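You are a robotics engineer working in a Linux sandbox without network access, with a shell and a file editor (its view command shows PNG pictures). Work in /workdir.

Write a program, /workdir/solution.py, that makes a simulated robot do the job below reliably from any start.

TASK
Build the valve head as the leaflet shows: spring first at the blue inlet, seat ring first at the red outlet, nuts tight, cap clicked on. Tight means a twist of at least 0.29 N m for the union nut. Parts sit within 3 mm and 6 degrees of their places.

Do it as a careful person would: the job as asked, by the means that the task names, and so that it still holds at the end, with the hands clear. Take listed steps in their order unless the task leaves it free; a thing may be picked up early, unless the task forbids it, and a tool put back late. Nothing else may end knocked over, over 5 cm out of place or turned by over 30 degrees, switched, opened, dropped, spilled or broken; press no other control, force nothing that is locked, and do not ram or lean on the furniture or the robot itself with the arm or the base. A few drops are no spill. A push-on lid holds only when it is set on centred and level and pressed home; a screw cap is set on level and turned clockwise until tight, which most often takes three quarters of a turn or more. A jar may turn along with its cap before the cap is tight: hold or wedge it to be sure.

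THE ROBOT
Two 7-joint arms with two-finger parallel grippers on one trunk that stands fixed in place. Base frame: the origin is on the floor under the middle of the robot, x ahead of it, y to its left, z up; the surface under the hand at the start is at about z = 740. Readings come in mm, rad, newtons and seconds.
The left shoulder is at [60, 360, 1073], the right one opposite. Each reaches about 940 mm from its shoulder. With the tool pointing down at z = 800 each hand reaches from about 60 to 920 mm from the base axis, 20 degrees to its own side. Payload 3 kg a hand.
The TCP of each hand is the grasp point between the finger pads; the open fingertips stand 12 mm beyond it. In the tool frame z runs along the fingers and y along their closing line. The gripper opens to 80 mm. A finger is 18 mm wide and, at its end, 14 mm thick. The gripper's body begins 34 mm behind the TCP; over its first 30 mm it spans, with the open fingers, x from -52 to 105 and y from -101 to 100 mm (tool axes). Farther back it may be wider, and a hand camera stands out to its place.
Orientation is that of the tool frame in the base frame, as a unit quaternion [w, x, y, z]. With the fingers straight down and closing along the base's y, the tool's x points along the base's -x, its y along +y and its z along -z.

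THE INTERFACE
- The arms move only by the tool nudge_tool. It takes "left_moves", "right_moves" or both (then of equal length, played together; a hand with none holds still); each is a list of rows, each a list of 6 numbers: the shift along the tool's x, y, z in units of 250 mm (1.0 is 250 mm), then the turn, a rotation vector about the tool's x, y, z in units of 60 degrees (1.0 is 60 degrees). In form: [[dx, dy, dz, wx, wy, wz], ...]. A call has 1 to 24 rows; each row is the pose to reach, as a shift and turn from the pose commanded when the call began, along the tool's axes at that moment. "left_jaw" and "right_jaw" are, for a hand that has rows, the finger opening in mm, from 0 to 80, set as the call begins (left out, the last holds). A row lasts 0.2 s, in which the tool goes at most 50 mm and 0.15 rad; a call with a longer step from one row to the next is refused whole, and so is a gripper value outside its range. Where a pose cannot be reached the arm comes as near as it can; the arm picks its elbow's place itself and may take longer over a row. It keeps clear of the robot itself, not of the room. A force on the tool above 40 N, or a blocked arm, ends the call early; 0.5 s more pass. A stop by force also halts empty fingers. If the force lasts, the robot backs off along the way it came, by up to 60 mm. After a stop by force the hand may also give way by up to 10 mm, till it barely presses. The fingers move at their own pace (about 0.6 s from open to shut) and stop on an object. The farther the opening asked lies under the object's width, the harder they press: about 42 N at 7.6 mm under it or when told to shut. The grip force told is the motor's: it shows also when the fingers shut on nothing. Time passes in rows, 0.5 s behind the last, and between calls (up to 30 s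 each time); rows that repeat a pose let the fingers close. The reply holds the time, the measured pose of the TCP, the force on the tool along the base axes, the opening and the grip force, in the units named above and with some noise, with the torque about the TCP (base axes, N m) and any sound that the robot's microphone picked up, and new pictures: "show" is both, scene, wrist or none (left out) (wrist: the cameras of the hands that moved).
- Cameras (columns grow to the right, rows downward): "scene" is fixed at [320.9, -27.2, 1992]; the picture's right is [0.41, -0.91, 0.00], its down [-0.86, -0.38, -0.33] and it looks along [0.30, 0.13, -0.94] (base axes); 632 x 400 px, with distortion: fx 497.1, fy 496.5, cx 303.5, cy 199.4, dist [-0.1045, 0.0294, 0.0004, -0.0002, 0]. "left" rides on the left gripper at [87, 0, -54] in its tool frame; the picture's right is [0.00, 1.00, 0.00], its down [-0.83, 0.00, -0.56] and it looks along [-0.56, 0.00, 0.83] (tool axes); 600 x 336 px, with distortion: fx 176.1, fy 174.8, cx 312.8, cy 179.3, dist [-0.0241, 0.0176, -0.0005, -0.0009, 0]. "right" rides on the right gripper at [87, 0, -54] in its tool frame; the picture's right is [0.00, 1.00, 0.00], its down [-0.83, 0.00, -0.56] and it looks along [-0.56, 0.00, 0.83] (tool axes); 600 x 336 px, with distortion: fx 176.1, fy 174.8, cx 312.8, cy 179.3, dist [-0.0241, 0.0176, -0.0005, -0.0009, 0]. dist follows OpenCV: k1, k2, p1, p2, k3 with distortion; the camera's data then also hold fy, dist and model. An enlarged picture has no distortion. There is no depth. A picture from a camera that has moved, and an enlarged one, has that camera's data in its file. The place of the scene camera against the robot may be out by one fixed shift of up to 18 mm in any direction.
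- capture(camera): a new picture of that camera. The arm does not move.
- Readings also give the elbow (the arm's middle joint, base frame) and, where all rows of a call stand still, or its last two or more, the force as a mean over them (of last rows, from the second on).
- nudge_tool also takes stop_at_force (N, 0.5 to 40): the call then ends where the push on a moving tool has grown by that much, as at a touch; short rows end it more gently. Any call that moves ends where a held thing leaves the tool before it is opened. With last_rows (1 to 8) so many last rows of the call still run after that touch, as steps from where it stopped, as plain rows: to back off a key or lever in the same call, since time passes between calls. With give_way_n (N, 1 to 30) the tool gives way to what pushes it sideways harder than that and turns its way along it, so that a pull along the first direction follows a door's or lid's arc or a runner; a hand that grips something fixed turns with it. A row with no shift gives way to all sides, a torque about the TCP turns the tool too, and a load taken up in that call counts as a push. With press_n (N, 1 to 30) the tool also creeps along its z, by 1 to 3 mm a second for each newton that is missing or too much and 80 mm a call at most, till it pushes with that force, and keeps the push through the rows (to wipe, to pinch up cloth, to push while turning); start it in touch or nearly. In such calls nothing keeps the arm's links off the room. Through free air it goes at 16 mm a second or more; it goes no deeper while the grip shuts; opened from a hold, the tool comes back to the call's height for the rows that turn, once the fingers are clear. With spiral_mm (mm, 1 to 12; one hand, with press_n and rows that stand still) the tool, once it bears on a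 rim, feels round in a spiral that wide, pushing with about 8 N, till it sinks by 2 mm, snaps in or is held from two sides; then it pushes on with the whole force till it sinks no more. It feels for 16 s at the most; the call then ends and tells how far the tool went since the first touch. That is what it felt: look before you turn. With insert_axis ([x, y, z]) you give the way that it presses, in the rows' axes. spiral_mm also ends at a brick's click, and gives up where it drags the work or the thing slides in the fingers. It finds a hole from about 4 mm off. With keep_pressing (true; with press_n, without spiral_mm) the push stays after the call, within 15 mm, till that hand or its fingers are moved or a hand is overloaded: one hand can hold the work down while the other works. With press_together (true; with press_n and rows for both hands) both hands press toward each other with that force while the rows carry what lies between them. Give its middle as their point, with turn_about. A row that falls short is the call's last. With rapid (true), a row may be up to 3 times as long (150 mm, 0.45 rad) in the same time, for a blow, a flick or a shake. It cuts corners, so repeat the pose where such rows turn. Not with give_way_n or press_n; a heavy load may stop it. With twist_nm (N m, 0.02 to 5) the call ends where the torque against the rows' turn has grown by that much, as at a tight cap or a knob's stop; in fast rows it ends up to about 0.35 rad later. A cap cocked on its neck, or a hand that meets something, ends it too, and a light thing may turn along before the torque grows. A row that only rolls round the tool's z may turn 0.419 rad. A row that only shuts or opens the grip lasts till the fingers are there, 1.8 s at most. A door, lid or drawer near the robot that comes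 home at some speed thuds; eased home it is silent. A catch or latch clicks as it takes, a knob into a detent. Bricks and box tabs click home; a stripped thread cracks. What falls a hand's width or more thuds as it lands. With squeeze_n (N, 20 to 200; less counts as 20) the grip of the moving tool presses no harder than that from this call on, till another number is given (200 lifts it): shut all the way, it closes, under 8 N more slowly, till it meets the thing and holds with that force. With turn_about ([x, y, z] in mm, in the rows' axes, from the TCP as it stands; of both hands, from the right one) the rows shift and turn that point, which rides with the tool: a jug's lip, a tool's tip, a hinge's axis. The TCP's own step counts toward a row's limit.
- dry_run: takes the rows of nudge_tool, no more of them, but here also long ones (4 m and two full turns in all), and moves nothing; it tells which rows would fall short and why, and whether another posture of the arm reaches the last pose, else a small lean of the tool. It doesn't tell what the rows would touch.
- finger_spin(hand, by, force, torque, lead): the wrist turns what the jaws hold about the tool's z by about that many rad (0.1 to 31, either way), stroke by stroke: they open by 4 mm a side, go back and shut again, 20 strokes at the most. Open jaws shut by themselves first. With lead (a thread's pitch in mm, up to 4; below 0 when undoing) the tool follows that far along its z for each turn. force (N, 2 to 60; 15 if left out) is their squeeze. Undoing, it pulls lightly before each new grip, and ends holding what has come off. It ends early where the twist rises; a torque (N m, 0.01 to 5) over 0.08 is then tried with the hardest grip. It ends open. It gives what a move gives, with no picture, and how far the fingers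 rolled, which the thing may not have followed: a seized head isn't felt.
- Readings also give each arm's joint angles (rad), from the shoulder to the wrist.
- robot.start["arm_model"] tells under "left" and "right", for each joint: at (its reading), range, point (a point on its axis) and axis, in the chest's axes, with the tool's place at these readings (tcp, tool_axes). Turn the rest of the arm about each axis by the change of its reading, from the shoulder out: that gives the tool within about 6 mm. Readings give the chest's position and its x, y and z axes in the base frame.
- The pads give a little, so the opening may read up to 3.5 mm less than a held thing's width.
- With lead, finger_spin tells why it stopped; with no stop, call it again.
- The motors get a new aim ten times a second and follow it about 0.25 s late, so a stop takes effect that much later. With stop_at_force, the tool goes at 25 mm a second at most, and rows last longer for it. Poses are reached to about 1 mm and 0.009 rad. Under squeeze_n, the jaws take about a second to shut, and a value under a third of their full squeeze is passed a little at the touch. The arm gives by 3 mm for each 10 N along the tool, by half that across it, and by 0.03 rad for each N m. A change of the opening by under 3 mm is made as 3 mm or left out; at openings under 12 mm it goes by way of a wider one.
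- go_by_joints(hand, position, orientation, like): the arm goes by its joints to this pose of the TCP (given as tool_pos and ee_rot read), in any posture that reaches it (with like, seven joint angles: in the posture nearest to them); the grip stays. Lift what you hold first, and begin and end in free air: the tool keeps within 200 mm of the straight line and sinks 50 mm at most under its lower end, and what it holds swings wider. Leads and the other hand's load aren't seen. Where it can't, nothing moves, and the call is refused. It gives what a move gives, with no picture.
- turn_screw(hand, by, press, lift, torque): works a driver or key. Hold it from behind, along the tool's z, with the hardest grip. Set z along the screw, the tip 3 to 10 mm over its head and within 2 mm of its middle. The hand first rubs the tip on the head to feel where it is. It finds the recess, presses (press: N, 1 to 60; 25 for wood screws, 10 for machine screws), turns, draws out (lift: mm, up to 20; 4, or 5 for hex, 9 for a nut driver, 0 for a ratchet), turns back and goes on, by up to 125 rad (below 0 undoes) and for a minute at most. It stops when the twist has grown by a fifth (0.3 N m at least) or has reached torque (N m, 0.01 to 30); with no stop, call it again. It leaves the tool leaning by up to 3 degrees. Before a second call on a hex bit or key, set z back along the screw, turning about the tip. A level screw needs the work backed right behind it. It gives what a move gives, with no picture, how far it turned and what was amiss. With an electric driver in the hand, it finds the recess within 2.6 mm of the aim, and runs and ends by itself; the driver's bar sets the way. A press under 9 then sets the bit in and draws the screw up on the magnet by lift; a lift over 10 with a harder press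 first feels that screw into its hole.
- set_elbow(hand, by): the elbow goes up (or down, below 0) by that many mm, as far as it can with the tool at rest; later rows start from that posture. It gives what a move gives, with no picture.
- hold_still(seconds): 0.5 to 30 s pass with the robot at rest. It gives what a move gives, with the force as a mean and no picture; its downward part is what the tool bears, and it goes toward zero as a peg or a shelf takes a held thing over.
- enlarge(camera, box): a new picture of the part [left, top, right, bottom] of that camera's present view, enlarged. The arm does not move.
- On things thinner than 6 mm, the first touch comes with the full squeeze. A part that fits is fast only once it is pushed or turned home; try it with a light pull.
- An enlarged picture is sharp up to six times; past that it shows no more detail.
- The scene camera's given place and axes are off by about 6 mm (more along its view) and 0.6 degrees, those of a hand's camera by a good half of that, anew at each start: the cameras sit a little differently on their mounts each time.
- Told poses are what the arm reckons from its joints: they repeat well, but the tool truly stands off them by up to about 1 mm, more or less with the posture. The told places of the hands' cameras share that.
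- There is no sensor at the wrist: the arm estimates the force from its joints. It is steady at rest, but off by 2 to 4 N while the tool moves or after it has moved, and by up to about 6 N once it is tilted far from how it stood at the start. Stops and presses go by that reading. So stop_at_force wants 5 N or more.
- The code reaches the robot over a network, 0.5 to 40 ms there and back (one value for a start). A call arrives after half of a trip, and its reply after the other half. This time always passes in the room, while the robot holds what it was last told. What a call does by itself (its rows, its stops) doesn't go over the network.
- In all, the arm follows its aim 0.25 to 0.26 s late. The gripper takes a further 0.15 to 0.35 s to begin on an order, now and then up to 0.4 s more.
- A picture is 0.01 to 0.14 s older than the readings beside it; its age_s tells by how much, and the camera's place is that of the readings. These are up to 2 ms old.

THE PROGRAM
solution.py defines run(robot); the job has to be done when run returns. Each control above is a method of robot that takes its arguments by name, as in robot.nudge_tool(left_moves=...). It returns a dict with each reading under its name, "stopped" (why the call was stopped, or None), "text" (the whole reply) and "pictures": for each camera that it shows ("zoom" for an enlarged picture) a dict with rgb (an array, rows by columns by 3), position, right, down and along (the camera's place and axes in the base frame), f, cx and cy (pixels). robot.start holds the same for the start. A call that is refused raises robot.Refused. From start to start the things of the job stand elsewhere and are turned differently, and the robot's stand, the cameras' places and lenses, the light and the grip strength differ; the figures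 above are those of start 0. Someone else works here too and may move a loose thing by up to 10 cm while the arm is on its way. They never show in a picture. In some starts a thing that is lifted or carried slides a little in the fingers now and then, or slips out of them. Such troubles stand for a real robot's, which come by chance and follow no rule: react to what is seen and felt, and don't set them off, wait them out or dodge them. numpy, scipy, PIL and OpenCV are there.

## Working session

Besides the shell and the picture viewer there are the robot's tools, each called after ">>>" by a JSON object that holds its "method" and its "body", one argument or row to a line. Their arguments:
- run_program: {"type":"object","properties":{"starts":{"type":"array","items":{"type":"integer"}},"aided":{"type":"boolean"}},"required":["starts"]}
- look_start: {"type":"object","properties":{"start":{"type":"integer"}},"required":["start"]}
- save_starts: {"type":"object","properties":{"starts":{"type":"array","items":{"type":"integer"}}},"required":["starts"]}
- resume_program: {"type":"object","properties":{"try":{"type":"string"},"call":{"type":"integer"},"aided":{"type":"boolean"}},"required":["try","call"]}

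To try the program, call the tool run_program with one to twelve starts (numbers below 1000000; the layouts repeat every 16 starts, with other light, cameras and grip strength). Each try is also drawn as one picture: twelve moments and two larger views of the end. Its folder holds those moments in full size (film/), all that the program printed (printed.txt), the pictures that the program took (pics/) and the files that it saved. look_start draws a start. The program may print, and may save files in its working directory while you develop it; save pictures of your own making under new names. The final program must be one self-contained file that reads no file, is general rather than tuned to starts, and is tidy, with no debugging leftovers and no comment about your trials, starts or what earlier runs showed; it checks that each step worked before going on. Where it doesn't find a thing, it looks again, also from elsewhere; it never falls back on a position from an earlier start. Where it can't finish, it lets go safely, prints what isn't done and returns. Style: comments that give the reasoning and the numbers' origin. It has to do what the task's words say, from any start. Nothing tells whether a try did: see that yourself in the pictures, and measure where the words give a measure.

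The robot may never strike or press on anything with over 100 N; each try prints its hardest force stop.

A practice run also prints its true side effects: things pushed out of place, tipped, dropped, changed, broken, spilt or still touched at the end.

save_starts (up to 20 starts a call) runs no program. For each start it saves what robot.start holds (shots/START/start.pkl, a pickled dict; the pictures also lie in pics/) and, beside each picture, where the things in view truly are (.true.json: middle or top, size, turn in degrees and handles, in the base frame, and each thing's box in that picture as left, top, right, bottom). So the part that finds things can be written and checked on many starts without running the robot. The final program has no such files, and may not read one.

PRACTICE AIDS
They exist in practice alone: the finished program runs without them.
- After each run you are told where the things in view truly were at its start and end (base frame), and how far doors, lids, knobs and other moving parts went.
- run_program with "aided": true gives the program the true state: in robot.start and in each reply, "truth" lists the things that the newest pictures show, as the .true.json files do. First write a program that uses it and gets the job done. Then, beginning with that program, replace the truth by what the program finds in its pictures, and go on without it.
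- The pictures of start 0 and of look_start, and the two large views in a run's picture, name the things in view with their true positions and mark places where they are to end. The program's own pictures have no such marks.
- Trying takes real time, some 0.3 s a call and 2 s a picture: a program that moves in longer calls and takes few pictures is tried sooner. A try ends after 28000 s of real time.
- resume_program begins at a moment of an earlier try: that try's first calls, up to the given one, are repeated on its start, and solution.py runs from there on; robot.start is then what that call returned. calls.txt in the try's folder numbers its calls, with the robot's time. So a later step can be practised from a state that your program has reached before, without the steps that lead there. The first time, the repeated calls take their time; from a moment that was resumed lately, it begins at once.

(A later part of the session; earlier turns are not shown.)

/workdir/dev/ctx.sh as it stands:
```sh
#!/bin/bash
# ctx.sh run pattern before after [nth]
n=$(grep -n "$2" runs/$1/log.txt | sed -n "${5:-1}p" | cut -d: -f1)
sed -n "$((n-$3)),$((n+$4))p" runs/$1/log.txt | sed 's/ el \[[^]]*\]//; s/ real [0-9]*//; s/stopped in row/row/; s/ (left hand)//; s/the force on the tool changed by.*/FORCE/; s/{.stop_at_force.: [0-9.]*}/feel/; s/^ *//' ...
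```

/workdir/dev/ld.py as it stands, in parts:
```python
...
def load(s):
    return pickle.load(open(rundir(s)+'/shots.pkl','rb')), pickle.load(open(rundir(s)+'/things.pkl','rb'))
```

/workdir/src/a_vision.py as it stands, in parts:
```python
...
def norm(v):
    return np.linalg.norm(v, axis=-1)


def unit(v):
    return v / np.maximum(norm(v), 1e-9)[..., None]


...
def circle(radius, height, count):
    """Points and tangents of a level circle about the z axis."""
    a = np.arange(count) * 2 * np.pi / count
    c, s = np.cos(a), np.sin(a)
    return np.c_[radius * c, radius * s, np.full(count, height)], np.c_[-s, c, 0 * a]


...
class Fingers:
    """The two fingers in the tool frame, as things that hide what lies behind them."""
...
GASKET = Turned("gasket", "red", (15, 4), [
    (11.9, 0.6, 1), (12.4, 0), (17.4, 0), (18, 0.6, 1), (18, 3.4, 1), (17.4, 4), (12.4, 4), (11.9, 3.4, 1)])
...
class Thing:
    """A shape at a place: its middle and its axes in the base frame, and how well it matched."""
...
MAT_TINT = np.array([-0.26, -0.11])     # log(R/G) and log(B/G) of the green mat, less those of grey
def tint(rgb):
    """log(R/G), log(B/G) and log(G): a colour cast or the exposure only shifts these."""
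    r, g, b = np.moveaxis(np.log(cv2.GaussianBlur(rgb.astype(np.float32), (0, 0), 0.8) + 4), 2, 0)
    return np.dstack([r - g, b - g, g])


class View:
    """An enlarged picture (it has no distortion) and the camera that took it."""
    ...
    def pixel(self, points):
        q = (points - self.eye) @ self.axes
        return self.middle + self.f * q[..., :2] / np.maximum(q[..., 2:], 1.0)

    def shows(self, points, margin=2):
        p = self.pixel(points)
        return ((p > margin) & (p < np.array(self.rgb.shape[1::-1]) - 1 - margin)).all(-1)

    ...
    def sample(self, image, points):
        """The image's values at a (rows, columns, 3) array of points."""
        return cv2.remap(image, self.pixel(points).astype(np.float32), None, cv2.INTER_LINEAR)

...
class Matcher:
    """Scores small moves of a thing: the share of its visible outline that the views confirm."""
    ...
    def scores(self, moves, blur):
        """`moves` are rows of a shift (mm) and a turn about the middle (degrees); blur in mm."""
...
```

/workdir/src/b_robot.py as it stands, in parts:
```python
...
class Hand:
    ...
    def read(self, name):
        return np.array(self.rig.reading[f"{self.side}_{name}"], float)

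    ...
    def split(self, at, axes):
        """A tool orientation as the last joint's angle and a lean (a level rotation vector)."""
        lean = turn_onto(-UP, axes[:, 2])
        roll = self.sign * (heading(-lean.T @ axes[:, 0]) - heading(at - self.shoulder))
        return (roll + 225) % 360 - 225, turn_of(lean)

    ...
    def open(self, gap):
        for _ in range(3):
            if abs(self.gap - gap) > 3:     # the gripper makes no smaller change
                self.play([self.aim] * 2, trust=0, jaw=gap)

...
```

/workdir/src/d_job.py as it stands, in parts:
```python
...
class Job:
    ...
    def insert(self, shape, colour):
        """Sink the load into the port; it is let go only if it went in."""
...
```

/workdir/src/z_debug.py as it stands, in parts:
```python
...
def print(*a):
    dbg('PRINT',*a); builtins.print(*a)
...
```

```bash
cd /workdir; cat dev/tiles.py; cat dev/ld.py | head -40; ls runs/025_start11 | head -30; ls runs/025_start11/pics | wc -l; python - <<'E'
import json
for s in range(16):
    import glob
    f=glob.glob(f'shots/{s}/pics/*scene*.true.json')[0]
    d=json.load(open(f))
    if s==0: print([ (t['name']) for t in (d if isinstance(d,list) else d['things'])])
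    for t in (d if isinstance(d,list) else d['things']):
        if 'rack' in t['name'] or 'gasket' in t['name']:
            print(s,{k:v for k,v in t.items() if k not in('box',)})
E
```

```text
# tiles.py out run:idx ...   (crops from the sheets)
import sys,cv2,numpy as np
T=[]
for a in sys.argv[1:]:
    r,ii=a.split(':')
    for i in map(int,ii.split(',')):
        im=cv2.imread(f'/workdir/runs/{r}/sheet{i//36}.jpg'); k=i%36
        T.append(im[k//6*300:k//6*300+300,k%6*300:k%6*300+300])
c=min(5,len(T)); T+=[T[0]*0]*(-len(T)%c)
cv2.imwrite('/tmp/t.jpg',np.vstack([np.hstack(T[i:i+c]) for i in range(0,len(T),c)]))
import pickle,glob,numpy as np
def rundir(s): return f'/workdir/runs/{"018" if s<8 else "019"}_start{s}'
def load(s):
    return pickle.load(open(rundir(s)+'/shots.pkl','rb')), pickle.load(open(rundir(s)+'/things.pkl','rb'))
calls.txt
film
film.png
log.txt
map.png
pics
printed.txt
rec.pkl
sheet0.jpg
sheet1.jpg
sheet2.jpg
sheet3.jpg
sheet4.jpg
solution.py
264
['valve head body', 'valve spring', 'valve ball', 'seat ring', 'red gasket', 'seat ring', 'valve ball', 'valve spring', 'red gasket', 'barbed hose tail', 'filling nozzle', 'union nut', 'union nut', 'nozzle cap', 'coil nut', 'coil nut']
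0 {'name': 'red gasket', 'centre': [837.0, 112.0, 756.0], 'size': [36.0, 36.0, 4.0], 'yaw': -90.0, 'tilt': 0, 'foot_top_z': [754.0, 758.0]}
0 {'name': 'red gasket', 'centre': [832.0, 15.0, 755.0], 'size': [36.0, 36.0, 4.0], 'yaw': -99.0, 'tilt': 3, 'foot_top_z': [752.0, 759.0]}
1 {'name': 'red gasket', 'centre': [734.0, 125.0, 756.0], 'size': [36.0, 36.0, 4.0], 'yaw': -83.0, 'tilt': 0, 'foot_top_z': [754.0, 758.0]}
1 {'name': 'red gasket', 'centre': [733.0, -6.0, 752.0], 'size': [36.0, 36.0, 4.0], 'yaw': -72.0, 'tilt': 13, 'foot_top_z': [744.0, 760.0]}
2 {'name': 'red gasket', 'centre': [735.0, 116.0, 756.0], 'size': [36.0, 36.0, 4.0], 'yaw': -76.0, 'tilt': 0, 'foot_top_z': [754.0, 758.0]}
2 {'name': 'red gasket', 'centre': [736.0, 23.0, 756.0], 'size': [36.0, 36.0, 4.0], 'yaw': -98.0, 'tilt': 5, 'foot_top_z': [752.0, 759.0]}
3 {'name': 'red gasket', 'centre': [788.0, 174.0, 756.0], 'size': [36.0, 36.0, 4.0], 'yaw': -89.0, 'tilt': 0, 'foot_top_z': [754.0, 758.0]}
3 {'name': 'red gasket', 'centre': [784.0, 98.0, 756.0], 'size': [36.0, 36.0, 4.0], 'yaw': -85.0, 'tilt': 0, 'foot_top_z': [754.0, 758.0]}
4 {'name': 'red gasket', 'centre': [737.0, 112.0, 756.0], 'size': [36.0, 36.0, 4.0], 'yaw': -90.0, 'tilt': 0, 'foot_top_z': [754.0, 758.0]}
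4 {'name': 'red gasket', 'centre': [742.0, -14.0, 752.0], 'size': [36.0, 36.0, 4.0], 'yaw': -88.0, 'tilt': 12, 'foot_top_z': [745.0, 758.0]}
5 {'name': 'red gasket', 'centre': [737.0, 112.0, 756.0], 'size': [36.0, 36.0, 4.0], 'yaw': -90.0, 'tilt': 0, 'foot_top_z': [754.0, 758.0]}
5 {'name': 'red gasket', 'centre': [723.0, 52.0, 755.0], 'size': [36.0, 36.0, 4.0], 'yaw': -91.0, 'tilt': 26, 'foot_top_z': [746.0, 765.0]}
6 {'name': 'red gasket', 'centre': [748.0, 120.0, 756.0], 'size': [36.0, 36.0, 4.0], 'yaw': -94.0, 'tilt': 0, 'foot_top_z': [754.0, 759.0]}
6 {'name': 'red gasket', 'centre': [734.0, 49.0, 756.0], 'size': [36.0, 36.0, 4.0], 'yaw': -93.0, 'tilt': 0, 'foot_top_z': [754.0, 758.0]}
7 {'name': 'red gasket', 'centre': [736.0, 174.0, 756.0], 'size': [36.0, 36.0, 4.0], 'yaw': -98.0, 'tilt': 0, 'foot_top_z': [754.0, 758.0]}
7 {'name': 'red gasket', 'centre': [737.0, 104.0, 756.0], 'size': [36.0, 36.0, 4.0], 'yaw': -90.0, 'tilt': 0, 'foot_top_z': [754.0, 758.0]}
8 {'name': 'red gasket', 'centre': [837.0, 112.0, 756.0], 'size': [36.0, 36.0, 4.0], 'yaw': -90.0, 'tilt': 0, 'foot_top_z': [754.0, 758.0]}
8 {'name': 'red gasket', 'centre': [826.0, 38.0, 753.0], 'size': [36.0, 36.0, 4.0], 'yaw': -91.0, 'tilt': 17, 'foot_top_z': [744.0, 762.0]}
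9 {'name': 'red gasket', 'centre': [738.0, 219.0, 756.0], 'size': [36.0, 36.0, 4.0], 'yaw': -94.0, 'tilt': 0, 'foot_top_z': [754.0, 758.0]}
9 {'name': 'red gasket', 'centre': [737.0, 119.0, 755.0], 'size': [36.0, 36.0, 4.0], 'yaw': -88.0, 'tilt': 4, 'foot_top_z': [752.0, 759.0]}
10 {'name': 'red gasket', 'centre': [784.0, 119.0, 756.0], 'size': [36.0, 36.0, 4.0], 'yaw': -85.0, 'tilt': 0, 'foot_top_z': [754.0, 758.0]}
10 {'name': 'red gasket', 'centre': [790.0, 52.0, 756.0], 'size': [36.0, 36.0, 4.0], 'yaw': -71.0, 'tilt': 0, 'foot_top_z': [754.0, 758.0]}
11 {'name': 'red gasket', 'centre': [733.0, 114.0, 756.0], 'size': [36.0, 36.0, 4.0], 'yaw': -88.0, 'tilt': 0, 'foot_top_z': [754.0, 758.0]}
11 {'name': 'red gasket', 'centre': [738.0, 2.0, 748.0], 'size': [36.0, 36.0, 4.0], 'yaw': -102.0, 'tilt': 0, 'foot_top_z': [746.0, 751.0]}
12 {'name': 'red gasket', 'centre': [738.0, 122.0, 756.0], 'size': [36.0, 36.0, 4.0], 'yaw': -87.0, 'tilt': 0, 'foot_top_z': [754.0, 758.0]}
12 {'name': 'red gasket', 'centre': [737.0, 64.0, 756.0], 'size': [36.0, 36.0, 4.0], 'yaw': -86.0, 'tilt': 0, 'foot_top_z': [754.0, 758.0]}
13 {'name': 'red gasket', 'centre': [834.0, 118.0, 756.0], 'size': [36.0, 36.0, 4.0], 'yaw': -96.0, 'tilt': 0, 'foot_top_z': [754.0, 758.0]}
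13 {'name': 'red gasket', 'centre': [837.0, 54.0, 756.0], 'size': [36.0, 36.0, 4.0], 'yaw': -90.0, 'tilt': 0, 'foot_top_z': [754.0, 758.0]}
14 {'name': 'red gasket', 'centre': [837.0, 162.0, 756.0], 'size': [36.0, 36.0, 4.0], 'yaw': -90.0, 'tilt': 0, 'foot_top_z': [754.0, 758.0]}
14 {'name': 'red gasket', 'centre': [835.0, 79.0, 756.0], 'size': [36.0, 36.0, 4.0], 'yaw': -86.0, 'tilt': 6, 'foot_top_z': [751.0, 760.0]}
15 {'name': 'red gasket', 'centre': [776.0, 157.0, 756.0], 'size': [36.0, 36.0, 4.0], 'yaw': -88.0, 'tilt': 0, 'foot_top_z': [754.0, 759.0]}
15 {'name': 'red gasket', 'centre': [788.0, 47.0, 752.0], 'size': [36.0, 36.0, 4.0], 'yaw': -86.0, 'tilt': 12, 'foot_top_z': [746.0, 758.0]}
```

```bash
cd /workdir; grep -n "fit#.*gasket" runs/025_start11/log.txt | head -12 | cut -c1-140; grep -n "fit#.*gasket" runs/025_start8/log.txt | head -22 | cut -c1-140; ls runs/025_start11/pics | tail -5; python - <<'E'
import pickle,cv2,numpy as np
out=[]
for run,n in (('025_start11',[0,3,6]),('025_start8',None)):
    rec=pickle.load(open(f'runs/{run}/rec.pkl','rb'))
    g=[r for r in rec if r['shape']=='gasket' and r['ctx']=='examine']
    print(run,len(g))
    for r in (g[-2],g[-8],g[-15]):
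        im=cv2.imdecode(r['view']['rgb'],1); out.append(im[...,::-1])
print([o.shape for o in out])
out=[cv2.resize(o,(800,444)) for o in out]
cv2.imwrite('/tmp/t.jpg',np.hstack([np.vstack(out[:3]),np.vstack(out[3:])]))
E
```

```text
475:  fit#101 [examine] gasket at [738.7, 1.9, 748.7] tilt 0.3 score 0.85 col 1.00 | err [0.7, -0.1, 0.7] tilt 0
478:  fit#102 [examine] gasket at [738.5, 2.3, 749.1] tilt 0.5 score 0.86 col 1.00 | err [0.5, 0.3, 1.1] tilt 0
482:  fit#103 [pick] gasket at [738.5, 2.1, 749.1] tilt 0.5 score 0.89 col 1.00 | err [0.5, 0.1, 1.1] tilt 0
494:  fit#104 [examine] gasket at [738.7, 1.8, 748.6] tilt 0.4 score 0.87 col 1.00 | err [0.7, -0.2, 0.6] tilt 0
497:  fit#105 [examine] gasket at [738.7, 1.8, 748.5] tilt 0.2 score 0.86 col 1.00 | err [0.7, -0.2, 0.5] tilt 0
501:  fit#106 [pick] gasket at [738.4, 1.7, 748.5] tilt 0.2 score 0.86 col 1.00 | err [0.4, -0.3, 0.5] tilt 0
523:  fit#107 [examine] gasket at [738.4, 2.3, 749.1] tilt 0.5 score 0.80 col 1.00 | err [0.4, -0.7, 1.1] tilt 0
526:  fit#108 [examine] gasket at [738.4, 2.2, 748.8] tilt 0.3 score 0.82 col 1.00 | err [0.4, -0.8, 0.8] tilt 0
530:  fit#109 [pick] gasket at [738.4, 2.3, 748.8] tilt 0.3 score 0.91 col 1.00 | err [0.4, -0.7, 0.8] tilt 0
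552:  fit#110 [examine] gasket at [738.3, 1.8, 749.0] tilt 0.4 score 0.89 col 1.00 | err [0.3, -0.2, 1.0] tilt 0
555:  fit#111 [examine] gasket at [738.4, 1.8, 748.9] tilt 0.4 score 0.88 col 1.00 | err [0.4, -0.2, 0.9] tilt 0
560:  fit#112 [pick] gasket at [738.4, 1.8, 748.9] tilt 0.4 score 0.89 col 1.00 | err [0.4, -0.2, 0.9] tilt 0
446:  fit#87 [examine] gasket at [826.0, 37.7, 753.8] tilt 16.7 score 0.87 col 1.00 | err [-0.0, -0.3, 0.8] tilt 17
450:  fit#88 [examine] gasket at [826.2, 37.4, 753.4] tilt 16.5 score 0.79 col 1.00 | err [0.2, -0.6, 0.4] tilt 17
455:  fit#89 [pick] gasket at [826.4, 37.0, 753.4] tilt 16.5 score 0.90 col 1.00 | err [0.4, -1.0, 0.4] tilt 17
481:  fit#90 [examine] gasket at [828.6, 31.0, 754.2] tilt 17.7 score 0.91 col 1.00 | err [0.6, -1.0, 1.2] tilt 18
484:  fit#91 [examine] gasket at [828.9, 31.1, 753.9] tilt 17.9 score 0.87 col 1.00 | err [0.9, -0.9, 0.9] tilt 18
489:  fit#92 [pick] gasket at [828.7, 30.9, 753.9] tilt 17.9 score 0.89 col 1.00 | err [0.7, -1.1, 0.9] tilt 18
502:  fit#93 [examine] gasket at [828.5, 31.0, 754.2] tilt 17.8 score 0.91 col 1.00 | err [0.5, -1.0, 1.2] tilt 18
505:  fit#94 [examine] gasket at [829.2, 30.9, 753.7] tilt 17.9 score 0.84 col 1.00 | err [1.2, -1.1, 0.7] tilt 18
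510:  fit#95 [pick] gasket at [828.8, 31.0, 753.7] tilt 17.9 score 0.90 col 1.00 | err [0.8, -1.0, 0.7] tilt 18
525:  fit#96 [examine] gasket at [828.8, 30.9, 753.9] tilt 18.4 score 0.91 col 1.00 | err [0.8, -1.1, 0.9] tilt 18
528:  fit#97 [examine] gasket at [829.1, 30.9, 754.4] tilt 18.7 score 0.90 col 1.00 | err [1.1, -1.1, 1.4] tilt 18
533:  fit#98 [pick] gasket at [828.9, 30.7, 754.4] tilt 18.7 score 0.91 col 1.00 | err [0.9, -1.3, 1.4] tilt 18
547:  fit#99 [examine] gasket at [828.8, 31.5, 754.4] tilt 18.0 score 0.84 col 1.00 | err [0.8, -0.5, 1.4] tilt 18
550:  fit#100 [examine] gasket at [828.8, 31.4, 754.3] tilt 18.0 score 0.79 col 1.00 | err [0.8, -0.6, 1.3] tilt 18
555:  fit#101 [pick] gasket at [828.9, 31.5, 754.3] tilt 18.0 score 0.83 col 1.00 | err [0.9, -0.5, 1.3] tilt 18
569:  fit#102 [examine] gasket at [828.5, 30.8, 754.2] tilt 17.5 score 0.90 col 1.00 | err [0.5, -1.2, 1.2] tilt 18
572:  fit#103 [examine] gasket at [829.1, 31.1, 753.6] tilt 18.1 score 0.86 col 1.00 | err [1.1, -0.9, 0.6] tilt 18
577:  fit#104 [pick] gasket at [829.3, 31.1, 753.6] tilt 18.1 score 0.88 col 1.00 | err [1.3, -0.9, 0.6] tilt 18
594:  fit#105 [examine] gasket at [828.8, 30.9, 753.9] tilt 18.4 score 0.91 col 1.00 | err [0.8, -1.1, 0.9] tilt 18
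597:  fit#106 [examine] gasket at [828.9, 30.9, 754.1] tilt 18.4 score 0.90 col 1.00 | err [0.9, -1.1, 1.1] tilt 18
602:  fit#107 [pick] gasket at [829.1, 31.1, 754.1] tilt 18.4 score 0.92 col 1.00 | err [1.1, -0.9, 1.1] tilt 18
614:  fit#108 [examine] gasket at [829.1, 30.8, 754.3] tilt 18.8 score 0.91 col 1.00 | err [1.1, -1.2, 1.3] tilt 18
637_zoom.png
640_zoom.json
640_zoom.png
643_zoom.json
643_zoom.png
025_start11 32
025_start8 32
[(332, 600, 3), (332, 600, 3), (332, 600, 3), (332, 600, 3), (332, 600, 3), (332, 600, 3)]
```

View /tmp/t.jpg

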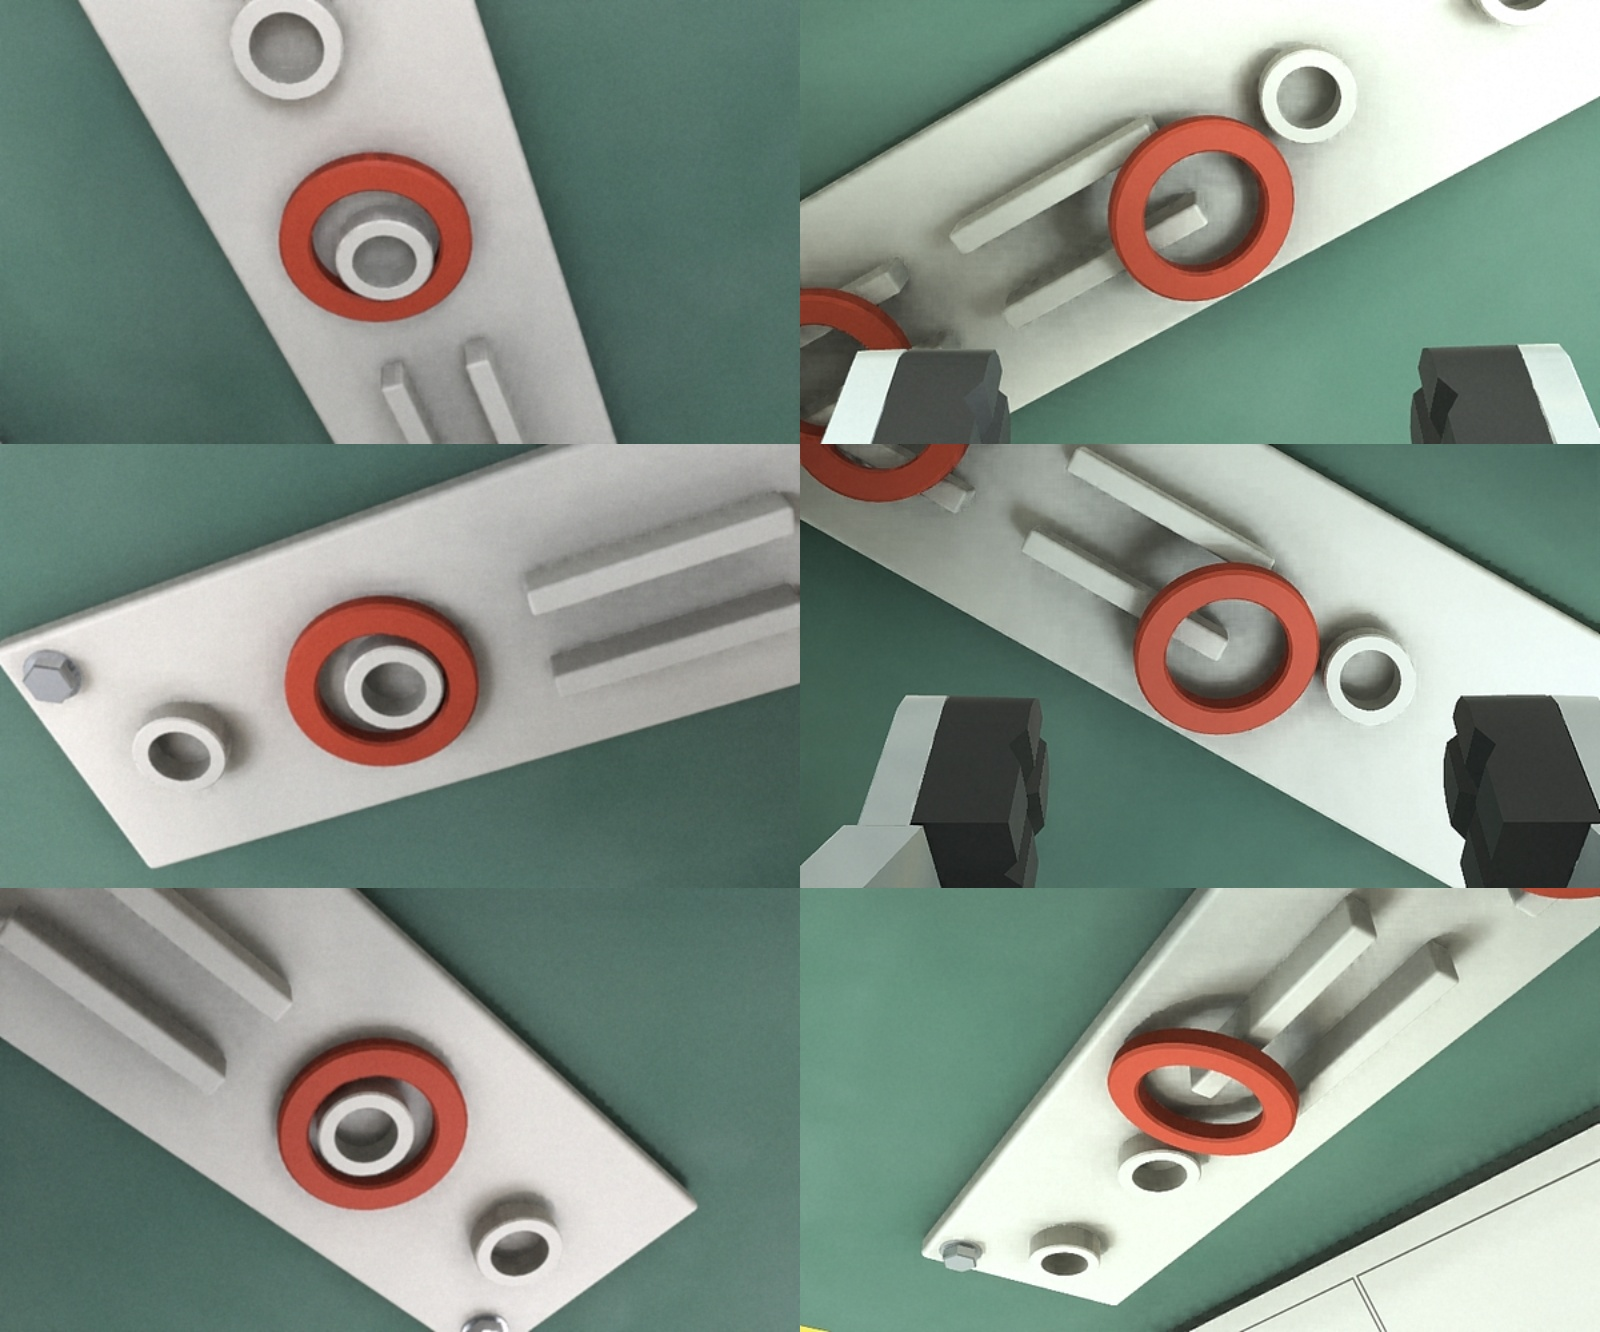

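```bash
cd /workdir; cat dev/vt.py | head -30; ls runs/025_start11/pics | head -8; cat runs/025_start11/pics/$(ls runs/025_start11/pics | grep zoom.json | head -1); grep -n "mount" runs/025_start*/log.txt | cut -c1-140
```

```text
import sys,time; sys.path.insert(0,'/workdir/dev')
from ld import *; from mont import mont
for f in sorted(glob.glob('/workdir/src/[a-y]_*.py')): exec(compile(open(f).read(),f,'exec'))
NAMES={'valve spring':SPRING,'valve ball':BALL,'seat ring':RING,'red gasket':GASKET,'barbed hose tail':TAIL,'filling nozzle':NOZZLE,'union nut':NUT,'nozzle cap':CAP}
def qmat(q): return Rotation.from_quat([q[1],q[2],q[3],q[0]]).as_matrix()
def mkview(sh,mount=np.zeros(6),mat=MAT_TINT):
    st=sh['state']; h=sh['hand']
    return View(sh['pic'],mount,mat,Thing(Fingers(st[h+'_finger_gap']),st[h+'_tool_pos'],qmat(st[h+'_ee_rot'])))
def draw(v,things,others=(),half=30,size=380,centre=None):
    c=v.pixel(things[0].at if centre is None else centre); k=size/(2*half*v.scale(things[0].at if centre is None else centre))
    M=np.array([[k,0,size/2-k*c[0]],[0,k,size/2-k*c[1]]]); im=cv2.warpAffine(v.rgb,M,(size,size),flags=cv2.INTER_CUBIC)
    for t in things:
        for _,pts,_ in Matcher(t,[v],others).seen:
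            for u in v.pixel(pts+t.at): cv2.circle(im,tuple(np.round((M@np.r_[u,1])*16).astype(int)),20,(255,0,255),-1,cv2.LINE_AA,4)
    return im
def closeups(s):
    S,T=load(s); out=[]; i=9
    for t in T:
        if t['name'] in NAMES:
            n=2 if 'gasket' in t['name'] else 1
            out.append((t,S[i:i+n])); i+=n
    return S,T,out
000_left.json
000_left.png
000_right.json
000_right.png
000_scene.json
000_scene.png
005_zoom.json
005_zoom.png
{"position": [433.2, 159.2, 1073.4], "right": [-0.0017, 1.0, 0.0007], "down": [0.8268, 0.0011, 0.5626], "along": [0.5626, 0.0015, -0.8268], "f": 333.8, "cx": 299.9, "cy": 286.5, "age_s": 0.035}runs/025_start0/log.txt:67:  mount [-0.11, -3.25, 2.62, -0.06, -0.09, 0.11] mark [645.23, 34.82, 804.39]
runs/025_start0/log.txt:87:  mount [-0.12, -2.6, 1.84, -0.07, -0.09, 0.11] mark [645.27, 34.79, 805.6]
runs/025_start10/log.txt:69:  mount [-2.24, -0.58, -6.85, 0.17, -0.04, 0.21] mark [541.72, 17.14, 805.34]
runs/025_start10/log.txt:89:  mount [-2.25, -0.32, -7.14, 0.17, -0.04, 0.2] mark [541.74, 17.12, 805.8]
runs/025_start10/log.txt:324:  mount [-0.84, -2.03, 0.42, 0.16, 0.16, 0.21] mark [541.6, 16.4, 805.8]
runs/025_start11/log.txt:63:  mount [3.96, -3.17, -3.66, 0.11, 0.14, 0.18] mark [497.18, 13.21, 805.53]
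runs/025_start11/log.txt:83:  mount [3.97, -2.66, -4.22, 0.12, 0.13, 0.18] mark [497.22, 13.19, 806.4]
runs/025_start11/log.txt:248:  mount [-0.58, -0.48, 4.01, -0.01, -0.27, -0.19] mark [529.17, -73.9, 806.4]
runs/025_start14/log.txt:69:  mount [2.46, 1.49, 5.41, 0.17, -0.11, 0.12] mark [642.06, 176.32, 806.71]
runs/025_start14/log.txt:89:  mount [2.45, 1.43, 5.48, 0.17, -0.1, 0.12] mark [642.05, 176.32, 806.6]
runs/025_start4/log.txt:65:  mount [1.96, -1.38, -6.41, 0.1, 0.15, 0.08] mark [452.84, 33.67, 805.87]
runs/025_start4/log.txt:85:  mount [1.96, -1.25, -6.55, 0.1, 0.15, 0.08] mark [452.85, 33.67, 806.1]
runs/025_start6/log.txt:65:  mount [2.33, 1.08, 1.88, -0.09, -0.05, 0.01] mark [442.99, 126.91, 806.23]
runs/025_start6/log.txt:85:  mount [2.33, 1.33, 1.59, -0.09, -0.05, 0.01] mark [443.0, 126.9, 806.7]
runs/025_start7/log.txt:66:  mount [-2.69, 0.5, 2.49, 0.11, -0.12, -0.04] mark [521.81, 161.23, 806.07]
runs/025_start7/log.txt:87:  mount [-2.69, 0.57, 2.41, 0.11, -0.12, -0.04] mark [521.82, 161.23, 806.2]
runs/025_start8/log.txt:63:  mount [-0.89, 2.21, -3.65, 0.02, 0.08, 0.26] mark [596.58, -49.76, 805.7]
runs/025_start8/log.txt:83:  mount [-0.89, 2.65, -4.16, 0.02, 0.08, 0.26] mark [596.6, -49.78, 806.5]
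runs/025_start8/log.txt:757:  mount [-4.46, 0.84, -4.25, -0.09, -0.37, 0.04] mark [596.21, -50.28, 806.5]
```

```bash
cd /workdir; cat > dev/rk.py <<'E'
import sys,json,glob,pickle,re
sys.path.insert(0,'/workdir/dev')
for f in sorted(glob.glob('/workdir/src/[a-y]_*.py')): exec(compile(open(f).read(),f,'exec'))
def mount_of(run):
    l=[x for x in open(f'/workdir/runs/{run}/log.txt') if x.startswith('  mount')][1]
    return np.array(eval(l.split('mount')[1].split('mark')[0]))
def pics(run,n=None,mount=None):
    out=[]; m=mount_of(run) if mount is None else mount
    for f in sorted(glob.glob(f'/workdir/runs/{run}/pics/*zoom.png'))[:n]:
        p=json.load(open(f[:-3]+'json')); p['rgb']=cv2.imread(f)[...,::-1].copy()
        v=View(p,m,MAT_TINT,Thing(Fingers(80),[0,0,3000])); v.name=f; out.append(v)
    mat=np.median(tint(out[0].rgb)[...,:2],axis=(0,1))
    for v in out: v.mat=mat
    return out
def ortho(v,c,z,hx,hy,k):
    X,Y=np.meshgrid(np.arange(hx,-hx,-1/k),np.arange(hy,-hy,-1/k),indexing='ij')
    return v.sample(v.rgb,np.dstack([X+c[0],Y+c[1],X*0+z]))
def recview(r):
    w=r['view']; g,at,ax=w['fingers']
    v=View.__new__(View); v.rgb=cv2.imdecode(w['rgb'],1); v.f=w['f']; v.middle=w['middle']; v.told=w['told']; v.mat=w['mat']; v.fingers=Thing(Fingers(g),at,ax); v.fields={}; v.eye=w['eye']; v.axes=w['axes']
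    return v
E
python - <<'E'
import sys; sys.path.insert(0,'/workdir/dev')
from rk import *
rows=[]
for s,x in ((0,837),(4,737),(6,737),(7,737),(8,837),(10,787),(11,737),(14,837)):
    V=pics(f'025_start{s}',13)[1:]
    c=np.array([x,100,754.])
    v=min([v for v in V if v.shows(c,100)],key=lambda v:norm(v.eye-c))
    rows.append(ortho(v,c,754,45,220,3.5))
cv2.imwrite('/tmp/t.jpg',np.vstack(rows)[...,::-1])
E
```

```text
(no output)
```

View /tmp/t.jpg

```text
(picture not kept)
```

```bash
cd /workdir; cat > dev/rk2.py <<'E'
from rk import *
from scipy.optimize import minimize
def seg(a,b,step=2.5):
    a,b=np.array(a,float),np.array(b,float); n=max(2,int(norm(b-a)/step)); t=(np.arange(n)+.5)/n
    return a+t[:,None]*(b-a), np.tile(unit(b-a),(n,1))
def rect(x0,x1,y0,y1,z):
    c=[(x0,y0,z),(x1,y0,z),(x1,y1,z),(x0,y1,z)]
    return [seg(c[i],c[(i+1)%4]) for i in range(4)]
class M:
    feature='edge'; colour='white'
    def __init__(s,L): s.p,s.a=map(np.vstack,zip(*L))
    def outline(s,e): return s.p,s.a
    def contains(s,p): return np.zeros(p.shape[:-1],bool)
def score(L,V,others,blur):
    return Matcher(Thing(M(L),[0,0,0]),V,others).scores(np.zeros((1,6)),blur)[0]
def fit(f,x0,V,others):
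    x=np.array(x0,float)
    for blur in (1.0,0.5,0.25):
        r=minimize(lambda x:-score(f(*x),V,others,blur),x,method='Nelder-Mead',options=dict(initial_simplex=np.vstack([x,x+np.eye(len(x))*blur]),xatol=0.03,fatol=1e-3)); x=r.x
    return np.round(x,2).tolist(),round(-r.fun,2)
for run,X in (('025_start11',737),('025_start8',837)):
    rec=pickle.load(open(f'/workdir/runs/{run}/rec.pkl','rb'))
    g=[r for r in rec if r['shape']=='gasket' and r['ctx']=='examine']
    V=[recview(r) for r in g[-16:]]; G=[Thing(GASKET,*g[-1]['end'][:2])]
    print(run)
    for y in (5,-38):
        print('cup',fit(lambda x,y,z,r,q:[(circle(k,z,30)[0]+[x,y,0],circle(k,z,30)[1]) for k in (r,q)],[X,y,753,8,5],V,G))
    for x in (-9,9):
        print('rail',fit(lambda x,w,y0,y1,z:rect(x-w/2,x+w/2,y0,y1,z),[X+x,4,32,76,754],V,G))
    V+=pics(run,13)[1:]
    print('plate',fit(rect,[X-30,X+30,-60,150,746],V,G))
E
cd dev; time python rk2.py
```

```text
025_start11
cup ([737.12, 3.57, 752.09, 9.03, 5.88], np.float64(0.83))
cup ([737.8, -38.87, 752.15, 7.27, 7.28], np.float64(0.45))
rail ([727.92, 4.76, 31.59, 75.08, 753.85], np.float64(0.83))
rail ([745.88, 4.67, 31.65, 76.49, 753.77], np.float64(0.73))
plate ([707.12, 766.91, -65.31, 147.73, 745.48], np.float64(0.75))
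025_start8
cup ([837.52, 3.28, 751.93, 8.81, 5.91], np.float64(-0.08))
cup ([836.58, -37.51, 753.92, 5.78, 5.78], np.float64(-0.05))
rail ([828.42, 4.68, 29.03, 77.57, 754.09], np.float64(0.32))
rail ([846.38, 4.66, 32.37, 77.37, 754.09], np.float64(0.51))
plate ([807.66, 867.52, -65.76, 148.5, 745.31], np.float64(0.82))
real	0m27.687s
user	0m27.759s
sys	0m0.161s
```

```bash
cd /workdir; cat > dev/rk3.py <<'E'
exec(open('rk2.py').read().split("for run,X")[0])
def model(X,Y,r0=-9.7,r1=34.7,s0=47.3,s1=91.7,c0=-37.8,c1=-80.8,zr=754,zc=752,hl=106.6):
    L=rect(X-30,X+30,Y-hl,Y+hl,745.5)
    for x in(-9,9):
        for a,b in((r0,r1),(s0,s1)): L+=rect(X+x-2.35,X+x+2.35,Y+a,Y+b,zr)
    for c in(c0,c1):
        for k in(8.9,5.9): p,a=circle(k,zc,20); L.append((p+[X,Y+c,0],a))
    return L
out=[]
for run,X,Y in (('025_start11',737,41.3),('025_start10',787,41.3),('025_start7',737,90),('025_start6',737,41.3),('025_start14',837,90),('025_start4',737,41.3)):
    rec=pickle.load(open(f'/workdir/runs/{run}/rec.pkl','rb'))
    g=[r for r in rec if r['shape']=='gasket' and r['ctx']=='examine' and r['end'][0][0]>700]
    V=[recview(r) for r in g[1:9]]
    (X,Y),s=fit(model,[X,Y],pics(run,13)[1:],[]); 
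    (X2,Y2),s2=fit(model,[X,Y],V,[]); print(run,X,Y,s,X2,Y2,s2)
    print(fit(lambda *a:model(X2,Y2,*a),[-9.7,34.7,47.3,91.7,-37.8,-80.8,754,752,106.6],V,[]))
    v=V[0]; im=cv2.resize(v.rgb,None,fx=1.5,fy=1.5)
    for u in v.pixel(M(model(X2,Y2)).p): cv2.circle(im,tuple(np.round((u*1.5+.25)*16).astype(int)),20,(255,0,255),-1,cv2.LINE_AA,4)
    out.append(cv2.resize(im,(900,498)))
cv2.imwrite('/tmp/t.jpg',np.hstack([np.vstack(out[:3]),np.vstack(out[3:])])[...,::-1])
E
cd dev; time python rk3.py
```

```text
025_start11 736.72 40.43 0.61 737.08 41.26 0.63
([-9.72, 33.92, 48.39, 92.38, -37.6, -81.5, 753.78, 752.47, 106.59], np.float64(0.74))
025_start10 786.38 42.51 0.62 786.57 42.82 0.38
([-9.15, 33.61, 48.42, 92.73, -37.75, -80.45, 753.19, 751.85, 106.85], np.float64(0.48))
025_start7 735.93 90.99 0.58 736.47 91.2 0.55
([-9.01, 34.34, 48.78, 90.82, -37.57, -80.22, 753.99, 751.83, 106.45], np.float64(0.6))
025_start6 736.87 39.95 0.56 737.41 39.91 0.59
([-8.7, 34.53, 49.06, 92.68, -37.8, -80.62, 754.08, 751.89, 104.52], np.float64(0.64))
025_start14 836.95 88.62 0.49 837.41 89.33 0.54
([-9.35, 34.59, 49.2, 92.77, -37.06, -81.32, 753.98, 752.5, 107.03], np.float64(0.61))
025_start4 735.84 42.29 0.55 736.67 41.98 0.47
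([-9.91, 34.24, 48.55, 91.9, -37.59, -81.09, 753.8, 752.42, 106.04], np.float64(0.52))
real	0m24.417s
user	0m24.509s
sys	0m0.200s
```

View /tmp/t.jpg

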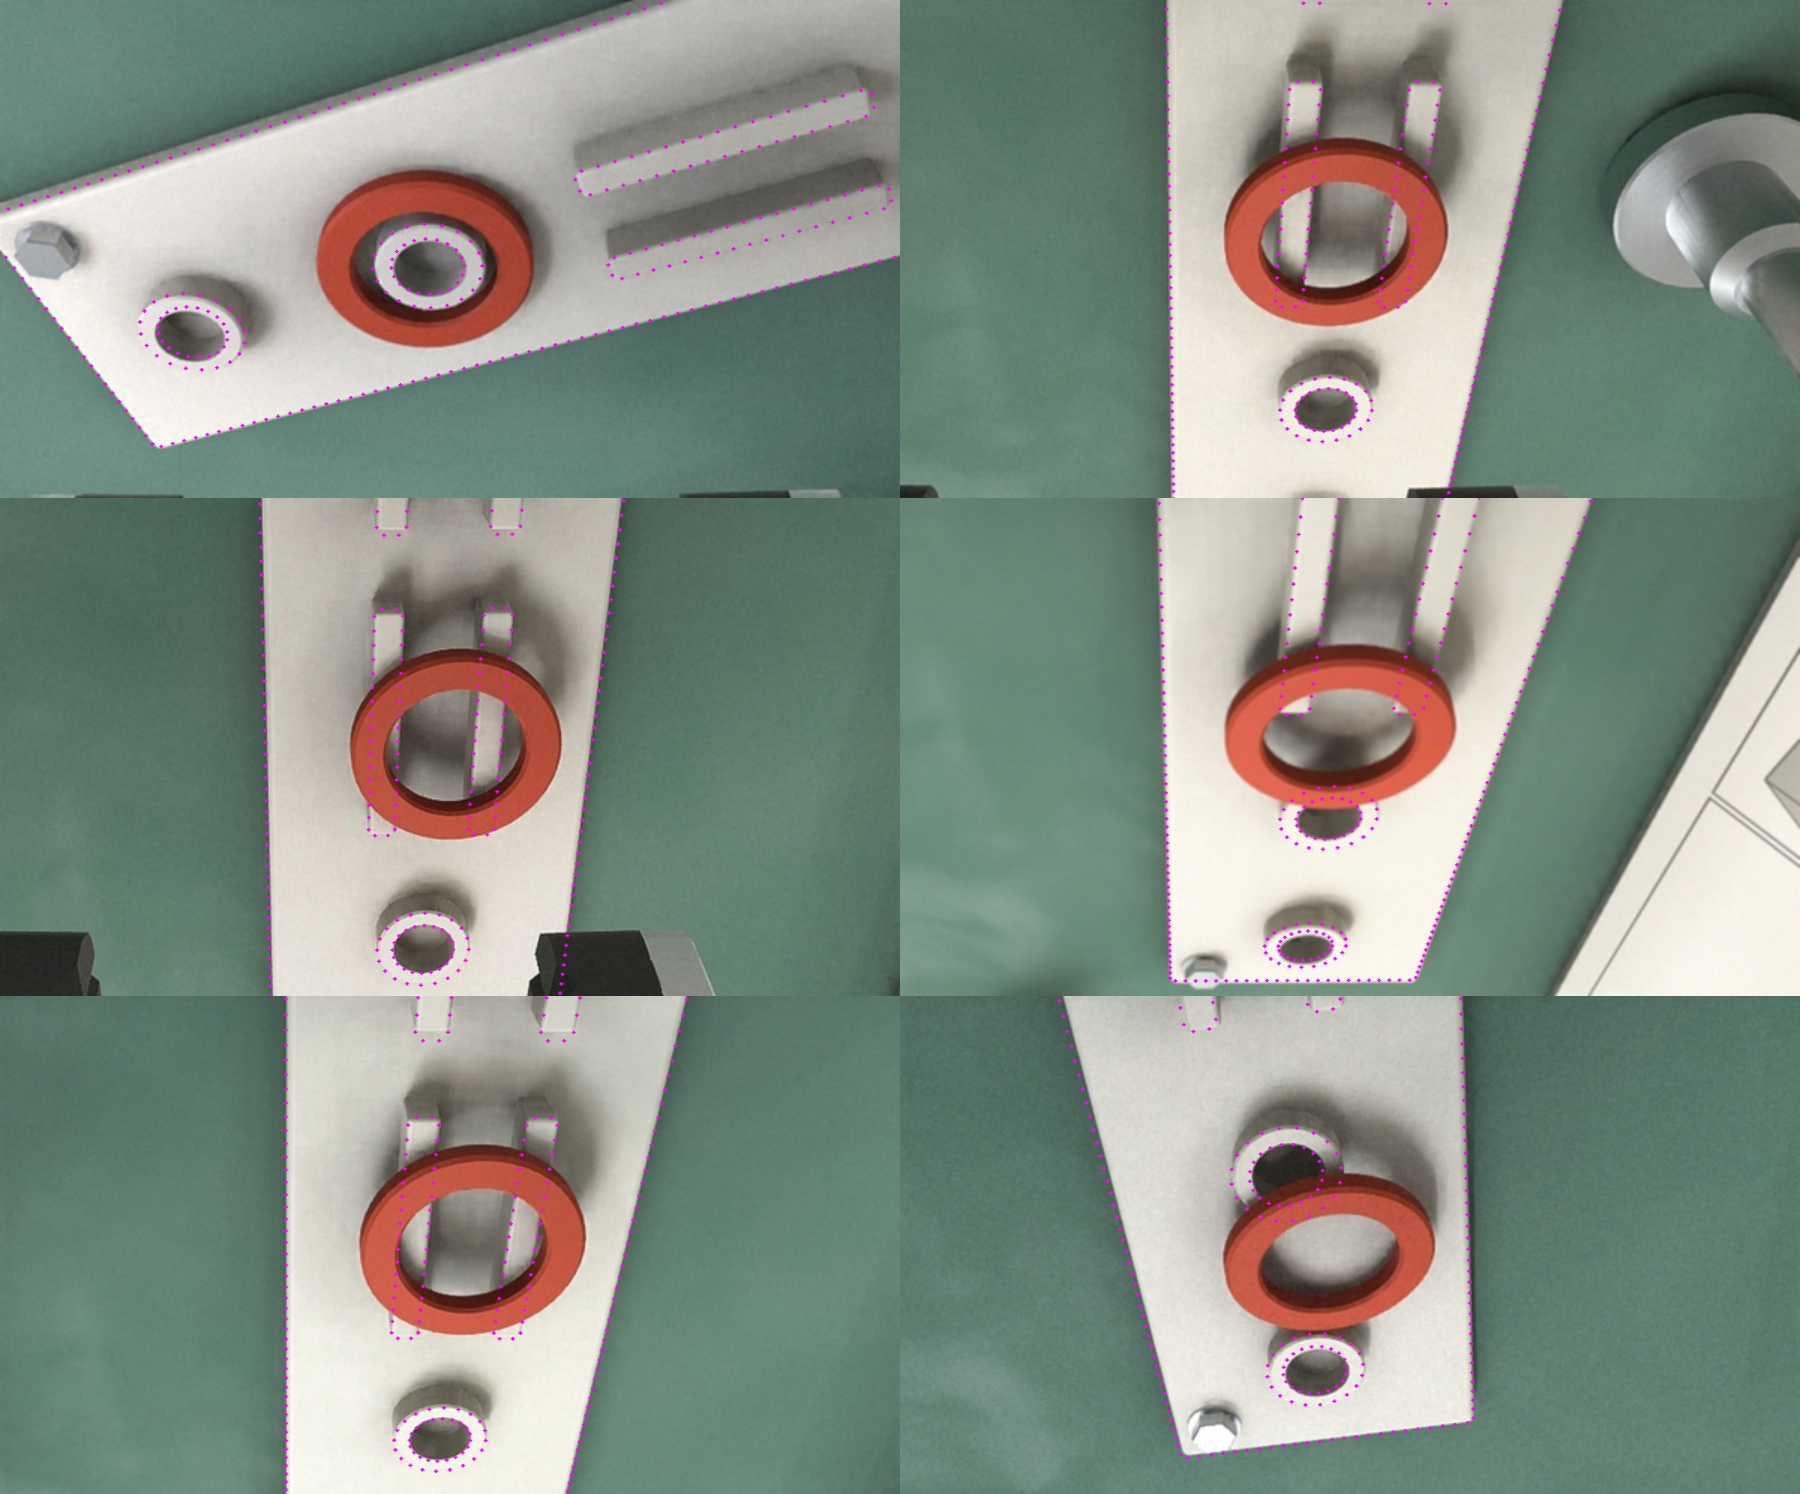

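```bash
cd /workdir; dev/ctx.sh 025_start11 "^> fit \['gasket blue" -16 112; 
```

```text
dev/ctx.sh: line 4: n--16: arithmetic syntax error in expression (error token is "16")
```

```bash
cd /workdir; dev/ctx.sh 025_start0 "^> fit \['gasket blue" -12 30; echo; dev/ctx.sh 025_start0 "^> fit \['gasket red" -12 38; echo;  dev/ctx.sh 025_start14 "^> fit \['gasket blue" -12 30; 
```

```text
dev/ctx.sh: line 4: n--12: arithmetic syntax error in expression (error token is "12")
dev/ctx.sh: line 4: n--12: arithmetic syntax error in expression (error token is "12")
dev/ctx.sh: line 4: n--12: arithmetic syntax error in expression (error token is "12")
```

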